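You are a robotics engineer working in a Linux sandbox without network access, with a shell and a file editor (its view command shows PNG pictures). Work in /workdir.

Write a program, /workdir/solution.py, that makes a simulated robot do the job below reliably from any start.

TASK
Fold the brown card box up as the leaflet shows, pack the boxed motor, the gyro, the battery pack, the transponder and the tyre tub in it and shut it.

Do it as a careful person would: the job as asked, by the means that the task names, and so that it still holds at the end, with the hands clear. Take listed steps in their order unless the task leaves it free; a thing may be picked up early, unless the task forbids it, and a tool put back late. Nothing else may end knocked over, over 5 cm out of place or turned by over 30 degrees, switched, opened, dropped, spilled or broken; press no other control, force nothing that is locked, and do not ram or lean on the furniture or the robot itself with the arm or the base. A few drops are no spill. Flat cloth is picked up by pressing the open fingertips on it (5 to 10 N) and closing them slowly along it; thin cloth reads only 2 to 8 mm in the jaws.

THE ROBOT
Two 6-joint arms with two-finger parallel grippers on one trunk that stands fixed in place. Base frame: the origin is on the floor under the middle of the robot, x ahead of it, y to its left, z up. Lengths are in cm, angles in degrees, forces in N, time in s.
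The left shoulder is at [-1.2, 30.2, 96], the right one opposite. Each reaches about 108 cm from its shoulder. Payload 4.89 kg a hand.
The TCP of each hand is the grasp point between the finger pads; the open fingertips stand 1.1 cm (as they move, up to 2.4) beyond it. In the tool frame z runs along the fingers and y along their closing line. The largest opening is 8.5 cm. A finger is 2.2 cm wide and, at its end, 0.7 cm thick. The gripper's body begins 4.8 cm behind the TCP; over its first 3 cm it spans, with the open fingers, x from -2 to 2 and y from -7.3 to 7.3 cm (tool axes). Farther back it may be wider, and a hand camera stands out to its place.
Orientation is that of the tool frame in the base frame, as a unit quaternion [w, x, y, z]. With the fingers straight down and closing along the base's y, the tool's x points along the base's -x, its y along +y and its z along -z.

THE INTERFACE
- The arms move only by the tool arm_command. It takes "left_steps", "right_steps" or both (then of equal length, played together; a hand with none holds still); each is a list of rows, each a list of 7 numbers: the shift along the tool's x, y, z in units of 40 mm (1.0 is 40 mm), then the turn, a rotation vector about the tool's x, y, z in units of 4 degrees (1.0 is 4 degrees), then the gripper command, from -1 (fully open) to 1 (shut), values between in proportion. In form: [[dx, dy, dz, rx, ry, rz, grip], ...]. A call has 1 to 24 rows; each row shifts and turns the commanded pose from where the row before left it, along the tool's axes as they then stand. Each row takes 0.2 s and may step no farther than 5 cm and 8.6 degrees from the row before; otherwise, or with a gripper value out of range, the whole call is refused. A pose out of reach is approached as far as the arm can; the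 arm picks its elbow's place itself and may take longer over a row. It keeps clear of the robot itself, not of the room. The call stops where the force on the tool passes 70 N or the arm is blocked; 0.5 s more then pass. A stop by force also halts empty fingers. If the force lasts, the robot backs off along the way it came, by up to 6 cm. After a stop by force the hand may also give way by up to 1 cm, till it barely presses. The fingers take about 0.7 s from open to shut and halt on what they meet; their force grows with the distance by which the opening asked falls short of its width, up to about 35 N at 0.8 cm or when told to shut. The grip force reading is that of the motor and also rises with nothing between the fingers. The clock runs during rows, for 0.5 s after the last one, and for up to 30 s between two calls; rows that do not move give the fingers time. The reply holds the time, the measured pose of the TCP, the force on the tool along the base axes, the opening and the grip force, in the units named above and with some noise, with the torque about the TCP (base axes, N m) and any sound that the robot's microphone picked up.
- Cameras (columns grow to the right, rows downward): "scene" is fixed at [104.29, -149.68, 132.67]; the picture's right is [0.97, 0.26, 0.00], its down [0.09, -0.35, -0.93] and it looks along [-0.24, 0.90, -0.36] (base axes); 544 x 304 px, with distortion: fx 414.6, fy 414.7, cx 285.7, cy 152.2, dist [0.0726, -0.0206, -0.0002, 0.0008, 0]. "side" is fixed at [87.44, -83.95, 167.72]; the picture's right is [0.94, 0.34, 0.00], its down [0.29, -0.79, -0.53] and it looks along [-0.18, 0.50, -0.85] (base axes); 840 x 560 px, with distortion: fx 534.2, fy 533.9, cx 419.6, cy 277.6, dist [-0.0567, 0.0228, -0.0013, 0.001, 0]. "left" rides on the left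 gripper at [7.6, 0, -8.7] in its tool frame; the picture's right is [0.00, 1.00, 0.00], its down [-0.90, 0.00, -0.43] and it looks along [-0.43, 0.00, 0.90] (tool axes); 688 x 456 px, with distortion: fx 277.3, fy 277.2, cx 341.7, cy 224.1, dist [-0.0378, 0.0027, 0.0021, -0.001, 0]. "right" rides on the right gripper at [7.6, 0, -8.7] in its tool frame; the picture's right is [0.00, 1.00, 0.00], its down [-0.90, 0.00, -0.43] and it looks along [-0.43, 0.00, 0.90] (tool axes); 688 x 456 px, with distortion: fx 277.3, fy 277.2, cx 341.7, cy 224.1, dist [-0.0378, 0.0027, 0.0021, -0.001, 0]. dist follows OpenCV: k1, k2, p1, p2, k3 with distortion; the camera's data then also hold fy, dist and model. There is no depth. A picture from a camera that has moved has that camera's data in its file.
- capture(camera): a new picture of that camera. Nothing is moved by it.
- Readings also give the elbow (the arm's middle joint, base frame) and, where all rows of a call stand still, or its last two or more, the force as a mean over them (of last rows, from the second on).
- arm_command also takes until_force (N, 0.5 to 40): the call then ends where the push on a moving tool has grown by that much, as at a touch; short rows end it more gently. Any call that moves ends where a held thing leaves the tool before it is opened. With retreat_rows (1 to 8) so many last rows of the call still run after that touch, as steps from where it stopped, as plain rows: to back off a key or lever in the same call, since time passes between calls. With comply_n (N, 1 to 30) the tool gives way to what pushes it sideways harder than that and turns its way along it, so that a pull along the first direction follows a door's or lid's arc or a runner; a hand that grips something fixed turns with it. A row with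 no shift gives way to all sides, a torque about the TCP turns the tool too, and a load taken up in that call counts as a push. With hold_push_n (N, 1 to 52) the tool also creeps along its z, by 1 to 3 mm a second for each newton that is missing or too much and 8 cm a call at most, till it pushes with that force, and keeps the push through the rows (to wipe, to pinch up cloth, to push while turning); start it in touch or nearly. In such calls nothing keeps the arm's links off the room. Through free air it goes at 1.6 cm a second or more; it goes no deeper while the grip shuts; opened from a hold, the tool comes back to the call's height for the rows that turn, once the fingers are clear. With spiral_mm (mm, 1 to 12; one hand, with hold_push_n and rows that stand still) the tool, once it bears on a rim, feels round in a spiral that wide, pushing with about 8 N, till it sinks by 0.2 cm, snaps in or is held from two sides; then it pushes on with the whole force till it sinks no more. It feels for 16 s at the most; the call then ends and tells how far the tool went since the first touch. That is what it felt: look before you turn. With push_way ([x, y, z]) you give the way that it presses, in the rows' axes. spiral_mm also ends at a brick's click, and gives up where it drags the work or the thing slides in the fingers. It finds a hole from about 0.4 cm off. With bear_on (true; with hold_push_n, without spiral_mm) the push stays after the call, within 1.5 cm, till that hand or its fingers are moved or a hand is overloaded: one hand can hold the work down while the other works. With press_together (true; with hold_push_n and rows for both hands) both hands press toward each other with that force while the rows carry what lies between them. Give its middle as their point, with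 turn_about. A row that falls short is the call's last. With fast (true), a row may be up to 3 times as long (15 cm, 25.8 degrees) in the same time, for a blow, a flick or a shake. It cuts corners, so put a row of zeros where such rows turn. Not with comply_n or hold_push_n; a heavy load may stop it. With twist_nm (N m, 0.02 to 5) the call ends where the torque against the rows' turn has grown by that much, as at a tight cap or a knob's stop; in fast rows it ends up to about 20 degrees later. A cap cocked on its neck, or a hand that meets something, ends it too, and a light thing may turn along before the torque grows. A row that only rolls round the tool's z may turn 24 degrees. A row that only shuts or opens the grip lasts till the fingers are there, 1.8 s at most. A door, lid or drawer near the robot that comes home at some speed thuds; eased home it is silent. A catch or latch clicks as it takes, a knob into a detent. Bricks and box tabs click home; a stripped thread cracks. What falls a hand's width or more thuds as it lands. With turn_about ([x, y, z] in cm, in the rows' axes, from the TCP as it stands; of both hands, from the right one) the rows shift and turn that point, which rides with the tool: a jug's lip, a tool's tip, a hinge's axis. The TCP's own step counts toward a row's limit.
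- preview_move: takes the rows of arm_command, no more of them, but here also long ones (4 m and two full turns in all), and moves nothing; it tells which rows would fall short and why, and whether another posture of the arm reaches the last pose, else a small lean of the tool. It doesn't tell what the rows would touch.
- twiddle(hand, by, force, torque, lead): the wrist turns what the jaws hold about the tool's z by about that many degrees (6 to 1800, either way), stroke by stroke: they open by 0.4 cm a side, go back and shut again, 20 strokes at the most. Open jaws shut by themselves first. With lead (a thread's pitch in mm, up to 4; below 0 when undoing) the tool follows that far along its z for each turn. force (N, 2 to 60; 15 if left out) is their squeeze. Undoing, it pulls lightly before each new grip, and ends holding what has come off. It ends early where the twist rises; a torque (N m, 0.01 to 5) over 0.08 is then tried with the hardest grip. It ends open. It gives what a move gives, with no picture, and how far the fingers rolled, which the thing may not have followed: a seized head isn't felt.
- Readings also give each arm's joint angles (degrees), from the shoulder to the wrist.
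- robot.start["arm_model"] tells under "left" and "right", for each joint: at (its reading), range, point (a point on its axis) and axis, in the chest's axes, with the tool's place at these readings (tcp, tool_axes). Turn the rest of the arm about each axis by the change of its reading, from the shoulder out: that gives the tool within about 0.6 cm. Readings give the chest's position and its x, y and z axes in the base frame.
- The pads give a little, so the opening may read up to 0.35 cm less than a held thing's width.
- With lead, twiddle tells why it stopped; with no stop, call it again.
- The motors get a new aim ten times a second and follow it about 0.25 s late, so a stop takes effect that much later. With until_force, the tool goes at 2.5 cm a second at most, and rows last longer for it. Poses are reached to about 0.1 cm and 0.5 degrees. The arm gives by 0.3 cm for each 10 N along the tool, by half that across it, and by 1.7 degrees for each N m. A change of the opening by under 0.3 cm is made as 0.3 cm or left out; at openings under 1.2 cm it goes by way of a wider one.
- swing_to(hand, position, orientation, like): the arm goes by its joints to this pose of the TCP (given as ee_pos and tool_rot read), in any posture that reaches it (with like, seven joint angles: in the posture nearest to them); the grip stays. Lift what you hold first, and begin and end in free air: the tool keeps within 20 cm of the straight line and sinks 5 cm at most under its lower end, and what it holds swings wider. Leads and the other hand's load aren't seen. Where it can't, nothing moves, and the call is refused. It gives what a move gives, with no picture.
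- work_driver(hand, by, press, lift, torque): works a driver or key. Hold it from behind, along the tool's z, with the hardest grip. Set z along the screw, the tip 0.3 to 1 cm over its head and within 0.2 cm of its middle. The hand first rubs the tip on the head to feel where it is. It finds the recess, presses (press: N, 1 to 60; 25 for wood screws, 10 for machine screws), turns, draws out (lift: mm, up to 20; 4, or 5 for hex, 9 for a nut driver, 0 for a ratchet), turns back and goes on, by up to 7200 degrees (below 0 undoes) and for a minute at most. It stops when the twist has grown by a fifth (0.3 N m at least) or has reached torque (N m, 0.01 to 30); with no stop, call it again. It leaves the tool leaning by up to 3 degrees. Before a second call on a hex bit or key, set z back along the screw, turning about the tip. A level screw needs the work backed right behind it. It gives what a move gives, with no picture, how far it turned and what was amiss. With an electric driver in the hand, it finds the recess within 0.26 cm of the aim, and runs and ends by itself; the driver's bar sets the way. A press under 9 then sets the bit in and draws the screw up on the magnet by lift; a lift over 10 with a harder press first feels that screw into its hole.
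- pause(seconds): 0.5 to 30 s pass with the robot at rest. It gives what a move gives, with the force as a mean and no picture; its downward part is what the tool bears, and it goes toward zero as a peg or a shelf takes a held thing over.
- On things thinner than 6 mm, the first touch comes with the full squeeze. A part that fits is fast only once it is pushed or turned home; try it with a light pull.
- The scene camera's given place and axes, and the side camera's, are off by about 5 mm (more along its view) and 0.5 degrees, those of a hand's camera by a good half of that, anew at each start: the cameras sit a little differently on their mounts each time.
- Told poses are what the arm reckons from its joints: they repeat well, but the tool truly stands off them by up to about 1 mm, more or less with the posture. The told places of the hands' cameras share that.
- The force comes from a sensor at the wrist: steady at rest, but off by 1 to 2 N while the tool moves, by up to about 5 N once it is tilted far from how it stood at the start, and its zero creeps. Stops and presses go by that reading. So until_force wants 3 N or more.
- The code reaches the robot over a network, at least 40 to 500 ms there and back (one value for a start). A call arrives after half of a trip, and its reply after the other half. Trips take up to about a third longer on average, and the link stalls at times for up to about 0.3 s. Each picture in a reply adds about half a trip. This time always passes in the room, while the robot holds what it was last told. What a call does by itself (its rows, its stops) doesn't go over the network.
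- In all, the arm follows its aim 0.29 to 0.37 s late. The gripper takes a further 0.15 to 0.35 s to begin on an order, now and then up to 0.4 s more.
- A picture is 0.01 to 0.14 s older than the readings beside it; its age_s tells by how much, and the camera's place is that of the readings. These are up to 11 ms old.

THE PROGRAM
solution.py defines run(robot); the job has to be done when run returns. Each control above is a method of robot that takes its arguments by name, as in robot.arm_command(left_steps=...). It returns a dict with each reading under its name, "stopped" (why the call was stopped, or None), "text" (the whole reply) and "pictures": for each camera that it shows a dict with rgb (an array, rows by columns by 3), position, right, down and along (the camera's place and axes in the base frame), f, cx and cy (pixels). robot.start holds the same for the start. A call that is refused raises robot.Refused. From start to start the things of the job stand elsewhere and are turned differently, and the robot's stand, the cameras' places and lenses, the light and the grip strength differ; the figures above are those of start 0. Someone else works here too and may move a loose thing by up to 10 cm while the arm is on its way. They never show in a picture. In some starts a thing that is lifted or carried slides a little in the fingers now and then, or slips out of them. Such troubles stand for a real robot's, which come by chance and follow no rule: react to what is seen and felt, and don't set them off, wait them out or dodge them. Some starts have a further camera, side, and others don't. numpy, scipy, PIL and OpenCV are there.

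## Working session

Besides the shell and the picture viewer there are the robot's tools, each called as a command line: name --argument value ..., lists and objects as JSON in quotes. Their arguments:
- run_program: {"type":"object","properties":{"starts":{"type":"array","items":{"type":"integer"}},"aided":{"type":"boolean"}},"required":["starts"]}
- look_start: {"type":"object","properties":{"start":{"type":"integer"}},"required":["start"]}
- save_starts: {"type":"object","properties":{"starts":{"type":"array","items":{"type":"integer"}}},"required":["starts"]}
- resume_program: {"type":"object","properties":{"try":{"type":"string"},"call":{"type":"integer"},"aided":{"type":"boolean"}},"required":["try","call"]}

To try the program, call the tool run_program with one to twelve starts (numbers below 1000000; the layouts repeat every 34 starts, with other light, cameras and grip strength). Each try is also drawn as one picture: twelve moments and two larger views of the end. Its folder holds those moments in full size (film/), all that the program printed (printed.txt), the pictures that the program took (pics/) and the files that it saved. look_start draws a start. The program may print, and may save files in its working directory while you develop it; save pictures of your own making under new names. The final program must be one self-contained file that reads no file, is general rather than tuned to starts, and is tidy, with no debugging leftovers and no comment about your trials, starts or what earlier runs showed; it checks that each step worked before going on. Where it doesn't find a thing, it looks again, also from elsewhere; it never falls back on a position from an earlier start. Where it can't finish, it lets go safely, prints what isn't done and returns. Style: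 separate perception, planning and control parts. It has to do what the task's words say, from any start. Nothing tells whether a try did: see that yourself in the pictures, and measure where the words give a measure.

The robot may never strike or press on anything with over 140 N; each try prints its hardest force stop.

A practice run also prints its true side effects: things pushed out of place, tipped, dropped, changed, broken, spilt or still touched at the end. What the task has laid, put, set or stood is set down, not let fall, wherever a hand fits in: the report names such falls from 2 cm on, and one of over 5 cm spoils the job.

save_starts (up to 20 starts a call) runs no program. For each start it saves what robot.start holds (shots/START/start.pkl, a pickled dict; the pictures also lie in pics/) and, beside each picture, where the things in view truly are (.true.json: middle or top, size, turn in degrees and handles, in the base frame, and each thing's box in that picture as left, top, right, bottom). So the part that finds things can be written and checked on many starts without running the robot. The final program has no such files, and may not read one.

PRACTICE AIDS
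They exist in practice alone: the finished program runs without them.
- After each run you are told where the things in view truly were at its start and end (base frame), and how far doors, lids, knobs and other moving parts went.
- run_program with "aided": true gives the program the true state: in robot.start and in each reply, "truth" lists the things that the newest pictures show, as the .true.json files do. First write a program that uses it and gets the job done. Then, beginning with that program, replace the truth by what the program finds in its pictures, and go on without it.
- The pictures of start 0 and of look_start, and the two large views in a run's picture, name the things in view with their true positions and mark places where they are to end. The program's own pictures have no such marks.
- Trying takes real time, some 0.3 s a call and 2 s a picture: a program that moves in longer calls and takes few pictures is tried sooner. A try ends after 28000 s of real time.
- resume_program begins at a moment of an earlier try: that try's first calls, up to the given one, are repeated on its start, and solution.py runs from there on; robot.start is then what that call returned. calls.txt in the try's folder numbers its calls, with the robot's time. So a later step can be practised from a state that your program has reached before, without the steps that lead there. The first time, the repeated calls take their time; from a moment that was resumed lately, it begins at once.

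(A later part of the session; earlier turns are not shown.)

```bash
cd /workdir; ls; wc -l src/*; ls dev
```

```text
dev
pics
runs
shots
solution.py
src
start0
tmp
   118 src/a_geometry.py
   170 src/b_box.py
   219 src/c_arm.py
   422 src/d_perception.py
   281 src/e_strokes.py
   255 src/f_planning.py
   282 src/f_planning_places.py
   315 src/g_control.py
   348 src/h_job.py
  2410 total
_res.py
a.py
b.py
both.sh
dbg.py
dbg28.py
e1.py
e10.py
e11.py
e2.py
e3.py
e4.py
e5.py
e6.py
e7.py
e8.py
e9.py
fake.py
far.py
far2.py
feas.py
layouts.py
ld.py
lg.sh
mk.sh
p1.py
p2.py
res.py
rs.sh
scan.py
sh.py
sub.py
tl.py
vis.py
w.py
xlib.py
```

```bash
cd /workdir; cat src/a_geometry.py src/b_box.py src/c_arm.py
```

```text
"""Folds the card box as its leaflet shows, packs the five parts in it and shuts it.

Lengths are in cm, angles in degrees and forces in N; poses are 4 x 4 matrices.
"""
import itertools
import re
from collections import Counter
from contextlib import suppress
from dataclasses import dataclass, field, replace
from functools import cache, cached_property

import cv2
import numpy as np
from scipy.optimize import least_squares
from scipy.spatial.transform import Rotation

X, Y, Z = np.eye(3)
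HANDS = ("left", "right")


class Trouble(Exception):
    """A step that cannot be done or did not work."""


# ======================================================================================
# Geometry
# ======================================================================================

def sin(degrees):
    return np.sin(np.radians(degrees))


def cos(degrees):
    return np.cos(np.radians(degrees))


def bearing(vector):
    return float(np.degrees(np.arctan2(vector[1], vector[0])))


def heading(degrees):
    return np.array([cos(degrees), sin(degrees), 0.0])


def wrapped(degrees, period=360.0):
    return (degrees + period / 2) % period - period / 2


def unit(vector):
    vector = np.asarray(vector, float)
    return vector / np.linalg.norm(vector)


def turn(axis, degrees):
    return cv2.Rodrigues(unit(axis) * np.radians(degrees))[0]


def pose(position, rotation=np.eye(3)):
    result = np.eye(4)
    result[:3, :3], result[:3, 3] = rotation, position
    return result


def swing(point, axis, degrees):
    """The motion that turns space about the line through point."""
    rotation = turn(axis, degrees)
    return pose(point - rotation @ point, rotation)


def frame(z, y):
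    """The rotation with this z axis whose y axis lies nearest to y."""
    z = unit(z)
    y = unit(y - z * np.dot(y, z))
    return np.column_stack([np.cross(y, z), y, z])


def carry(motion, points):
    return np.asarray(points, float) @ motion[:3, :3].T + motion[:3, 3]


def shifted(place, by):
    return pose(place[:3, 3] + by, place[:3, :3])


def moved_on_table(place, change):
    """The place shifted along its own x and y, and turned about the upright."""
    return place @ pose((change[0], change[1], 0), turn(Z, change[2]))


def border(corners, spacing):
    """Points along a polygon's sides, with the direction of the side at each."""
    corners = np.asarray(corners, float)
    points, directions = [], []
    for start, end in zip(corners, np.roll(corners, -1, 0)):
        count = max(1, round(np.linalg.norm(end - start) / spacing))
        points.append(start + np.outer((np.arange(count) + 0.5) / count, end - start))
        directions.append(np.tile(unit(end - start), (count, 1)))
    return np.concatenate(points), np.concatenate(directions)


def turn_between(start, end):
    """The rotation vector, in degrees and in the axes of start, that leads to end."""
    return np.degrees(Rotation.from_matrix(start[:3, :3].T @ end[:3, :3]).as_rotvec())


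def gap(start, end):
    return np.linalg.norm(end[:3, 3] - start[:3, 3]), np.linalg.norm(turn_between(start, end))


def is_near(start, end, length, angle):
    return all(np.less(gap(start, end), (length, angle)))


def blend(start, end, share):
    rotation = Rotation.from_rotvec(np.radians(turn_between(start, end)) * share).as_matrix()
    return pose(start[:3, 3] + share * (end[:3, 3] - start[:3, 3]), start[:3, :3] @ rotation)


# ======================================================================================
# Model of the box and of the parts
# ======================================================================================
# The box's frame lies on the table under the middle of its floor: y points to the lid and
# x to the right side. Panels are given as they lie in the flat blank.

CARD = 0.3
CREASE_HEIGHT = CARD / 2
SIDE_X, SIDE_EDGE = 9.65, 14.8
EAR_Y, EAR_END = 7.07, 13.05
WALL_Y, WALL_HEIGHT = 7.4, 5.12
TOP_Y, INNER_Y, INNER_END = 12.5, 13.2, 18.2
LID_Y, FLAP_Y, FLAP_END = 12.52, 26.3, 30.6
WING_X, WING_EDGE = 9.2, 13.6


@dataclass
class Panel:
    """The panel hangs on its parent by a crease through hinge and lies beyond it toward outward."""
    parent: str
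    hinge: np.ndarray
    outward: np.ndarray
    outline: list

    @cached_property
    def axis(self):
        return np.cross(self.outward, Z)

    @cached_property
    def rim(self):
        """Points along the outline, halfway through the card, with the outline's direction at each."""
        return border([(x, y, CREASE_HEIGHT) for x, y in self.outline], 0.6)

    @cached_property
    def free_rim(self):
        points, directions = self.rim
        free = (points - self.hinge) @ self.outward > 0.6
        return points[free], directions[free]

    @cached_property
    def dots(self):
        """Points spread over the panel."""
        corners = np.float32(self.outline)
        spans = [np.linspace(low + 0.3, high - 0.3, 2 + int((high - low) / 3.5))
                 for low, high in zip(corners.min(0), corners.max(0))]
        return np.array([(x, y, CREASE_HEIGHT) for x, y in itertools.product(*spans)
                         if cv2.pointPolygonTest(corners, (float(x), float(y)), True) > 0.2])


def box_panels():
    def panel(parent, x, y, outward, outline):
        return Panel(parent, np.array([x, y, CREASE_HEIGHT]), outward, outline)

    def strip(half_width, start, end, end_half_width=None):
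        last = end_half_width or half_width
        return [(-half_width, start), (half_width, start), (last, end), (-last, end)]

    panels = {
        "floor": panel(None, 0, 0, X, strip(SIDE_X, -WALL_Y, WALL_Y)),
        "front": panel("floor", 0, -WALL_Y, -Y, strip(SIDE_X, -WALL_Y, -TOP_Y)),
        "top": panel("front", 0, -TOP_Y, -Y, strip(9.35, -TOP_Y, -INNER_Y)),
        "inner": panel("top", 0, -INNER_Y, -Y, strip(9.35, -INNER_Y, -INNER_END, 9.1)),
        "back": panel("floor", 0, WALL_Y, Y, strip(SIDE_X, WALL_Y, LID_Y)),
        "lid": panel("back", 0, LID_Y, Y, strip(WING_X, LID_Y, FLAP_Y)),
        "flap": panel("lid", 0, FLAP_Y, Y, strip(8.8, FLAP_Y, FLAP_END, 7.6)),
    }
    for side, sign in SIDES.items():
        panels[side] = panel("floor", sign * SIDE_X, 0, sign * X, [
            (sign * x, y) for x, y in ((SIDE_X, -EAR_Y), (SIDE_EDGE, -EAR_Y), (SIDE_EDGE, EAR_Y), (SIDE_X, EAR_Y))])
        for end, way in ENDS.items():
            panels[f"{side} {end} ear"] = panel(side, sign * SIDE_X, way * EAR_Y, way * Y, [
                (sign * x, way * y) for x, y in ((10.1, EAR_Y), (14.7, EAR_Y), (14.55, 11.1), (13.4, EAR_END),
                                                 (10.1, EAR_END))])
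        panels[f"{side} wing"] = panel("lid", sign * WING_X, 21, sign * X, [
            (sign * x, y) for x, y in ((WING_X, 12.9), (11.7, 14.5), (WING_EDGE, 17.8), (WING_EDGE, 24.05),
                                       (WING_X, 25.75))])
    return panels


SIDES = {"left": -1, "right": 1}
ENDS = {"front": -1, "back": 1}
PANELS = box_panels()


def hanging_on(name):
    """The panel and all that turn with it."""
    return [name] + [below for child, panel in PANELS.items() if panel.parent == name for below in hanging_on(child)]


def sprung_back(folded):
    """The angle at which a crease rests after it was folded so far."""
    return max(0.0, 0.58 * (folded - 8))


@dataclass
class Box:
    """Where the box stands, how far each crease is folded, and the places, in its frame, of the parts in it."""
    place: np.ndarray
    folds: dict = field(default_factory=dict)
    load: dict = field(default_factory=dict)

    @property
    def is_locked(self):
        return self.folds.get("inner", 0) > 45

    def folded(self, folds):
        return replace(self, folds={**self.folds, **folds})

    def at(self, place):
        return replace(self, place=place)

    def dots(self):
        motions = self.motions()
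        return np.concatenate([carry(motions[name], panel.dots) for name, panel in PANELS.items()])

    def rim(self):
        motions = self.motions()
        return np.concatenate([carry(motions[name], panel.rim[0][::2]) for name, panel in PANELS.items()])

    def motions(self):
        """For each panel, what takes it from the flat blank's axes to the base frame."""
        motions = {None: self.place}
        for name, panel in PANELS.items():
            motions[name] = motions[panel.parent] @ swing(panel.hinge, panel.axis, self.folds.get(name, 0.0))
        return motions

    def blocks(self, without=()):
        motions = self.motions()
        return [block(motions[name], (*np.min(panel.outline, 0), 0), (*np.max(panel.outline, 0), CARD))
                for name, panel in PANELS.items() if name not in without]

    def load_blocks(self, without=None):
        return [part.block(self.place @ place) for part, place in self.load.items() if part != without]


@dataclass(frozen=True)
class Part:
    """A thing to pack: its length, width and height, the range of its hue and how vivid it is at least."""
    name: str
    size: tuple
    hues: tuple
    vividness: float
    is_round: bool = False

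    @cached_property
    def corners(self):
        if self.is_round:
            foot = [self.size[0] / 2 * heading(angle) for angle in range(0, 360, 20)]
        else:
            foot = [np.multiply(self.size, (x, y, 0)) / 2 for x in (-1, 1) for y in (-1, 1)]
        return np.concatenate([foot, foot + self.size[2] * Z])

    @cached_property
    def waist(self):
        """Points round the part and in its middle, at half its height."""
        hull = cv2.convexHull(np.float32(self.corners[:, :2]))[:, 0]
        return np.array([(x, y, self.size[2] / 2) for x, y in [(0, 0), *hull, *border(hull, 1.0)[0]]])

    def matched(self, place, like):
        """The same place, turned as near to like as the part's symmetry allows."""
        angle = 0.0 if self.is_round else wrapped(bearing(place[:3, 0]) - bearing(like[:3, 0]), 180)
        return pose(place[:3, 3], turn(Z, angle) @ like[:3, :3])

    def block(self, place):
        return block(place, self.corners.min(0), self.corners.max(0))


PARTS = (Part("boxed motor", (4.8, 3.0, 2.4), (182, 215), 0.65), Part("gyro", (4.2, 3.2, 2.0), (12, 37), 0.8),
         Part("battery pack", (5.0, 2.6, 2.5), (130, 181), 0.33), Part("transponder", (4.6, 2.8, 2.0), (230, 285), 0.45),
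         Part("tyre tub", (4.4, 4.4, 2.3), (41, 66), 0.55, is_round=True))
# ======================================================================================
# Model of the arms and the room
# ======================================================================================

TABLE_HEIGHT = 74.0
OPEN = 8.5
PAD_HALF_WIDTH, FINGER_THICKNESS = 1.1, 0.7
UPPER_ARM, FOREARM, SHOULDER_SHIFT, WRIST_SHIFT, WRIST_LINK, TOOL_LENGTH = 42.5, 39.2, 13.8, 13.35, 10.0, 24.21
MIRROR = {"left": -1.0, "right": 1.0}
SHOULDER = {"left": np.array([6.0, 42.0, 96.0]), "right": np.array([6.0, -42.0, 96.0])}
JOINT_LOW = np.array([-120.0, -70.0, 16.0, -55.0, 14.0, -171.0])
JOINT_HIGH = np.array([120.0, 100.0, 143.0, 262.0, 164.0, 171.0])
JOINT_SLACK = np.array([8.0, 8.0, 17.0, 8.0, 5.0, 3.0])
FINGER_BALLS = 4
CAMERA_PLACE, CLEAR_SIGHT = np.array([7.6, 0.0, -8.7]), 11.5


def other(hand):
    return HANDS[1 - HANDS.index(hand)]


def tip_length(width):
    """How far the fingertips stand beyond the TCP at this opening."""
    return np.sqrt(5.715 ** 2 - (np.asarray(width) / 2 - 0.54) ** 2) - 3.25


@dataclass
class Waypoint:
    """A pose of the TCP with the opening of the fingers."""
    place: np.ndarray
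    width: float

    def moved(self, motion):
        return Waypoint(motion @ self.place, self.width)

    def shifted(self, by):
        return Waypoint(shifted(self.place, by), self.width)

    def opened(self, width):
        return Waypoint(self.place, width)

    def drawn_back(self, by):
        return self.shifted(-by * self.place[:3, 2])

    def rolled(self):
        """The same grip with the two fingers changed over."""
        return Waypoint(self.place @ pose(np.zeros(3), turn(Z, 180)), self.width)


def fingertip_at(point, along, closing, width, finger=0):
    """Puts the end of one pad (finger 1 or -1), or the middle between them (0), at a point."""
    rotation = frame(along, closing)
    return Waypoint(pose(point - rotation @ [0, finger * width / 2, tip_length(width)], rotation), width)


def refined_together(paths, step, angle):
    """Paths of one length, with waypoints added in step so that none lies farther than step or angle from the last."""
    results = [[path[0]] for path in paths]
    for index in range(len(paths[0]) - 1):
        legs = [path[index:index + 2] for path in paths]
        count = int(np.max([np.divide(gap(start.place, end.place), (step, angle)) for start, end in legs]) - 1e-6) + 1
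        for result, (start, end) in zip(results, legs):
            result += [Waypoint(blend(start.place, end.place, share), start.width + share * (end.width - start.width))
                       for share in np.arange(1, count) / count] + [end]
    return results


def refined(path, step, angle):
    return refined_together([path], step, angle)[0]


def arm_plane(hand, swivel):
    """The way that the arm points, and the way from it to the robot's middle."""
    angle = MIRROR[hand] * swivel
    zero = np.zeros_like(angle)
    return (np.stack([cos(angle), sin(angle), zero], -1),
            MIRROR[hand] * np.stack([-sin(angle), cos(angle), zero], -1))


def arm_chain(hand, joints):
    """Points and directions along the arm, and the TCP's poses, for rows of six joint angles."""
    out, inward = arm_plane(hand, joints[:, 0])

    def pointing(angle):
        return out * sin(angle)[:, None] + Z * cos(angle)[:, None]

    pitch = joints[:, 1] + joints[:, 2] - joints[:, 3] + 90
    link = pointing(pitch)
    elbow = SHOULDER[hand] + UPPER_ARM * pointing(joints[:, 1])
    wrist = elbow + FOREARM * pointing(joints[:, 1] + joints[:, 2])
    along = pointing(pitch + 90) * sin(joints[:, 4:5]) + inward * cos(joints[:, 4:5])
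    roll = MIRROR[hand] * joints[:, 5:6]
    x_axis = -link * cos(roll) - np.cross(along, link) * sin(roll)
    places = np.tile(np.eye(4), (len(joints), 1, 1))
    places[:, :3, :3] = np.stack([x_axis, np.cross(along, x_axis), along], -1)
    places[:, :3, 3] = wrist + WRIST_SHIFT * inward + WRIST_LINK * link + TOOL_LENGTH * along
    return elbow, wrist, inward, link, places


def joints_for(hand, places, slack=0.0):
    """Joint angles for poses of the TCP; rows of NaN where the arm cannot work in comfort, or with slack 1, at all."""
    places = np.asarray(places)
    along = places[:, :3, 2]
    centre = places[:, :3, 3] - TOOL_LENGTH * along - SHOULDER[hand]
    with np.errstate(invalid="ignore"):
        aside = np.arcsin(WRIST_SHIFT / np.hypot(centre[:, 0], centre[:, 1]))
        swivel = np.degrees(MIRROR[hand] * np.arctan2(centre[:, 1], centre[:, 0]) - aside)
        out, inward = arm_plane(hand, swivel)
        pitch = np.degrees(np.arctan2((along * out).sum(1), along[:, 2])) - 90
        link = out * sin(pitch)[:, None] + Z * cos(pitch)[:, None]
        wrist = centre - WRIST_LINK * link
        ahead, above = (wrist * out).sum(1), wrist[:, 2]
        straightness = (ahead ** 2 + above ** 2 - UPPER_ARM ** 2 - FOREARM ** 2) / (2 * UPPER_ARM * FOREARM)
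        elbow = np.degrees(np.arccos(np.where(straightness < 1.04, np.minimum(straightness, 1), np.nan)))
        lift = np.degrees(np.arctan2(ahead, above)
                          - np.arctan2(FOREARM * sin(elbow), UPPER_ARM + FOREARM * cos(elbow)))
        x_axis = places[:, :3, 0]
        roll = np.arctan2(-(x_axis * np.cross(along, link)).sum(1), -(x_axis * link).sum(1))
        joints = np.stack([swivel, lift, elbow, (lift + elbow - pitch + 166.5) % 360 - 76.5,
                           np.degrees(np.arccos((along * inward).sum(1))),
                           MIRROR[hand] * np.degrees(roll)], -1)
        spare = np.minimum(joints - JOINT_LOW, JOINT_HIGH - joints) + slack * JOINT_SLACK
        fine = (spare > 0).all(1) & (ahead > 20 - 2 * slack)
    joints[~fine] = np.nan
    return joints


def gripper_balls(widths):
    """Balls in the tool frame that cover the gripper and its camera; the fingers come first."""
    half, tip = widths / 2, tip_length(widths)
    knuckle, crank = (half + 1.7, tip - 5.2), (5.6 + 0.24 * half, -6.4 - 0.56 * half)
    paired = [(half + 0.5, tip - 1.0, 1.15), (half + 0.9, tip - 3.0, 1.4), (*knuckle, 1.7), (*crank, 1.3),
              ((knuckle[0] + crank[0]) / 2, (knuckle[1] + crank[1]) / 2, 1.5), (2.0, -7.2, 2.4)]
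    balls = [(0, side * y, z, radius) for y, z, radius in paired for side in (1, -1)]
    balls += [(0, 0, z, 4.1) for z in (-11.5, -15.0, -19.5, -24.2, -28.0)]
    balls += [(-4.4, 0, -10.3, 2.6), (5.2, 0, -11.3, 1.4), (8.3, 0, -10.0, 2.3)]
    centres = np.stack([np.stack(np.broadcast_arrays(widths, *ball[:3])[1:], -1) for ball in balls], 1)
    return centres, np.array([ball[3] for ball in balls])


def arm_balls(hand, joints, widths):
    """Centres (postures x balls x 3) and radii of balls that cover the whole arm."""
    elbow, wrist, inward, link, places = arm_chain(hand, joints)
    local, radii = gripper_balls(np.broadcast_to(np.asarray(widths, float), len(joints)))
    gripper = np.einsum("nij,nkj->nki", places[:, :3, :3], local) + places[:, None, :3, 3]
    shoulder = np.broadcast_to(SHOULDER[hand], elbow.shape)
    links = [(wrist + WRIST_SHIFT * inward + at * link, 4.2) for at in (-2.5, 2.0, 6.0)]
    links += [(wrist + at * inward, 4.3) for at in (-2.5, 3.0, 8.0)]
    links += [(wrist + share * (elbow - wrist), 4.6) for share in np.arange(0.14, 0.9, 0.14)]
    links += [(elbow + at * inward, 6.4) for at in (0.0, 6.0, 12.5, 18.7)]
    links += [(elbow + share * (shoulder - elbow) + SHOULDER_SHIFT * inward, 6.2) for share in (0.2, 0.4, 0.6, 0.8, 1.0)]
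    links += [(shoulder, 8.0), (shoulder - 10 * Z, 8.0)]
    return (np.concatenate([gripper, np.stack([centre for centre, _ in links], 1)], 1),
            np.concatenate([radii, [radius for _, radius in links]]))


def block(place, low, high):
    """A cuboid given by two corners in the axes of place: its middle's pose and its half sizes."""
    low, high = np.asarray(low, float), np.asarray(high, float)
    return place @ pose((low + high) / 2), np.abs(high - low) / 2


def block_clearance(balls, blocks):
    """For each posture, the least distance between its balls and the blocks."""
    centres, radii = balls
    least = np.full(len(centres), np.inf)
    for place, half in blocks:
        outside = np.maximum(np.abs((centres - place[:3, 3]) @ place[:3, :3]) - half, 0)
        least = np.minimum(least, (np.sqrt((outside ** 2).sum(-1)) - radii).min(1))
    return least


def ball_clearance(balls, others):
    """For each posture, the least distance between its balls and all postures of the others."""
    centres, radii = balls
    far, far_radii = others[0].reshape(-1, 3), np.tile(others[1], len(others[0]))
    least = []
    for part in np.array_split(centres, 1 + centres.size * len(far) // 6_000_000):
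        squares = (part ** 2).sum(-1)[..., None] + (far ** 2).sum(-1) - 2 * part @ far.T
        least.append(((np.sqrt(np.maximum(squares, 0)) - far_radii).min(2) - radii).min(1))
    return np.concatenate(least)


@dataclass
class Room:
    """The table's frame has its origin at a front corner, x along the front edge and y toward the wall."""
    table: np.ndarray
    leaflet: np.ndarray

    LENGTH, DEPTH, WALL = 100.0, 50.0, 50.2
    LEAFLET_SIZE, LEAFLET_LEAN = (42.0, 30.4), 18.0

    @property
    def top(self):
        return self.table[2, 3]

    def inside(self, points):
        """How far points lie inside the rim of the table top."""
        x, y, _ = np.moveaxis(carry(np.linalg.inv(self.table), points), -1, 0)
        return np.minimum(np.minimum(x, self.LENGTH - x), np.minimum(y, self.DEPTH - y))

    def fixtures(self):
        width, height = self.LEAFLET_SIZE
        sheet = self.leaflet @ pose(np.zeros(3), turn(X, -self.LEAFLET_LEAN))
        return [block(self.table, (-150, self.WALL, -100), (250, self.WALL + 50, 200)),
                block(sheet, (-width / 2, 0, 0), (width / 2, 15, height))]

    def slab(self):
        return block(self.table, (0, 0, -4), (self.LENGTH, self.DEPTH, 0))

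    def clearance(self, balls):
        """The least distance of each posture from the wall, the leaflet, the table and the chest."""
        centres, radii = balls
        above_table = 3 * ((centres[:, FINGER_BALLS:, 2] - radii[FINGER_BALLS:]).min(1) - self.top)
        chest = [block(np.eye(4), (-11, -57, 60), (20, 57, 79.8))]
        return np.minimum.reduce([above_table, block_clearance(balls, self.fixtures()),
                                  block_clearance((centres[:, :-2], radii[:-2]), chest)])
```

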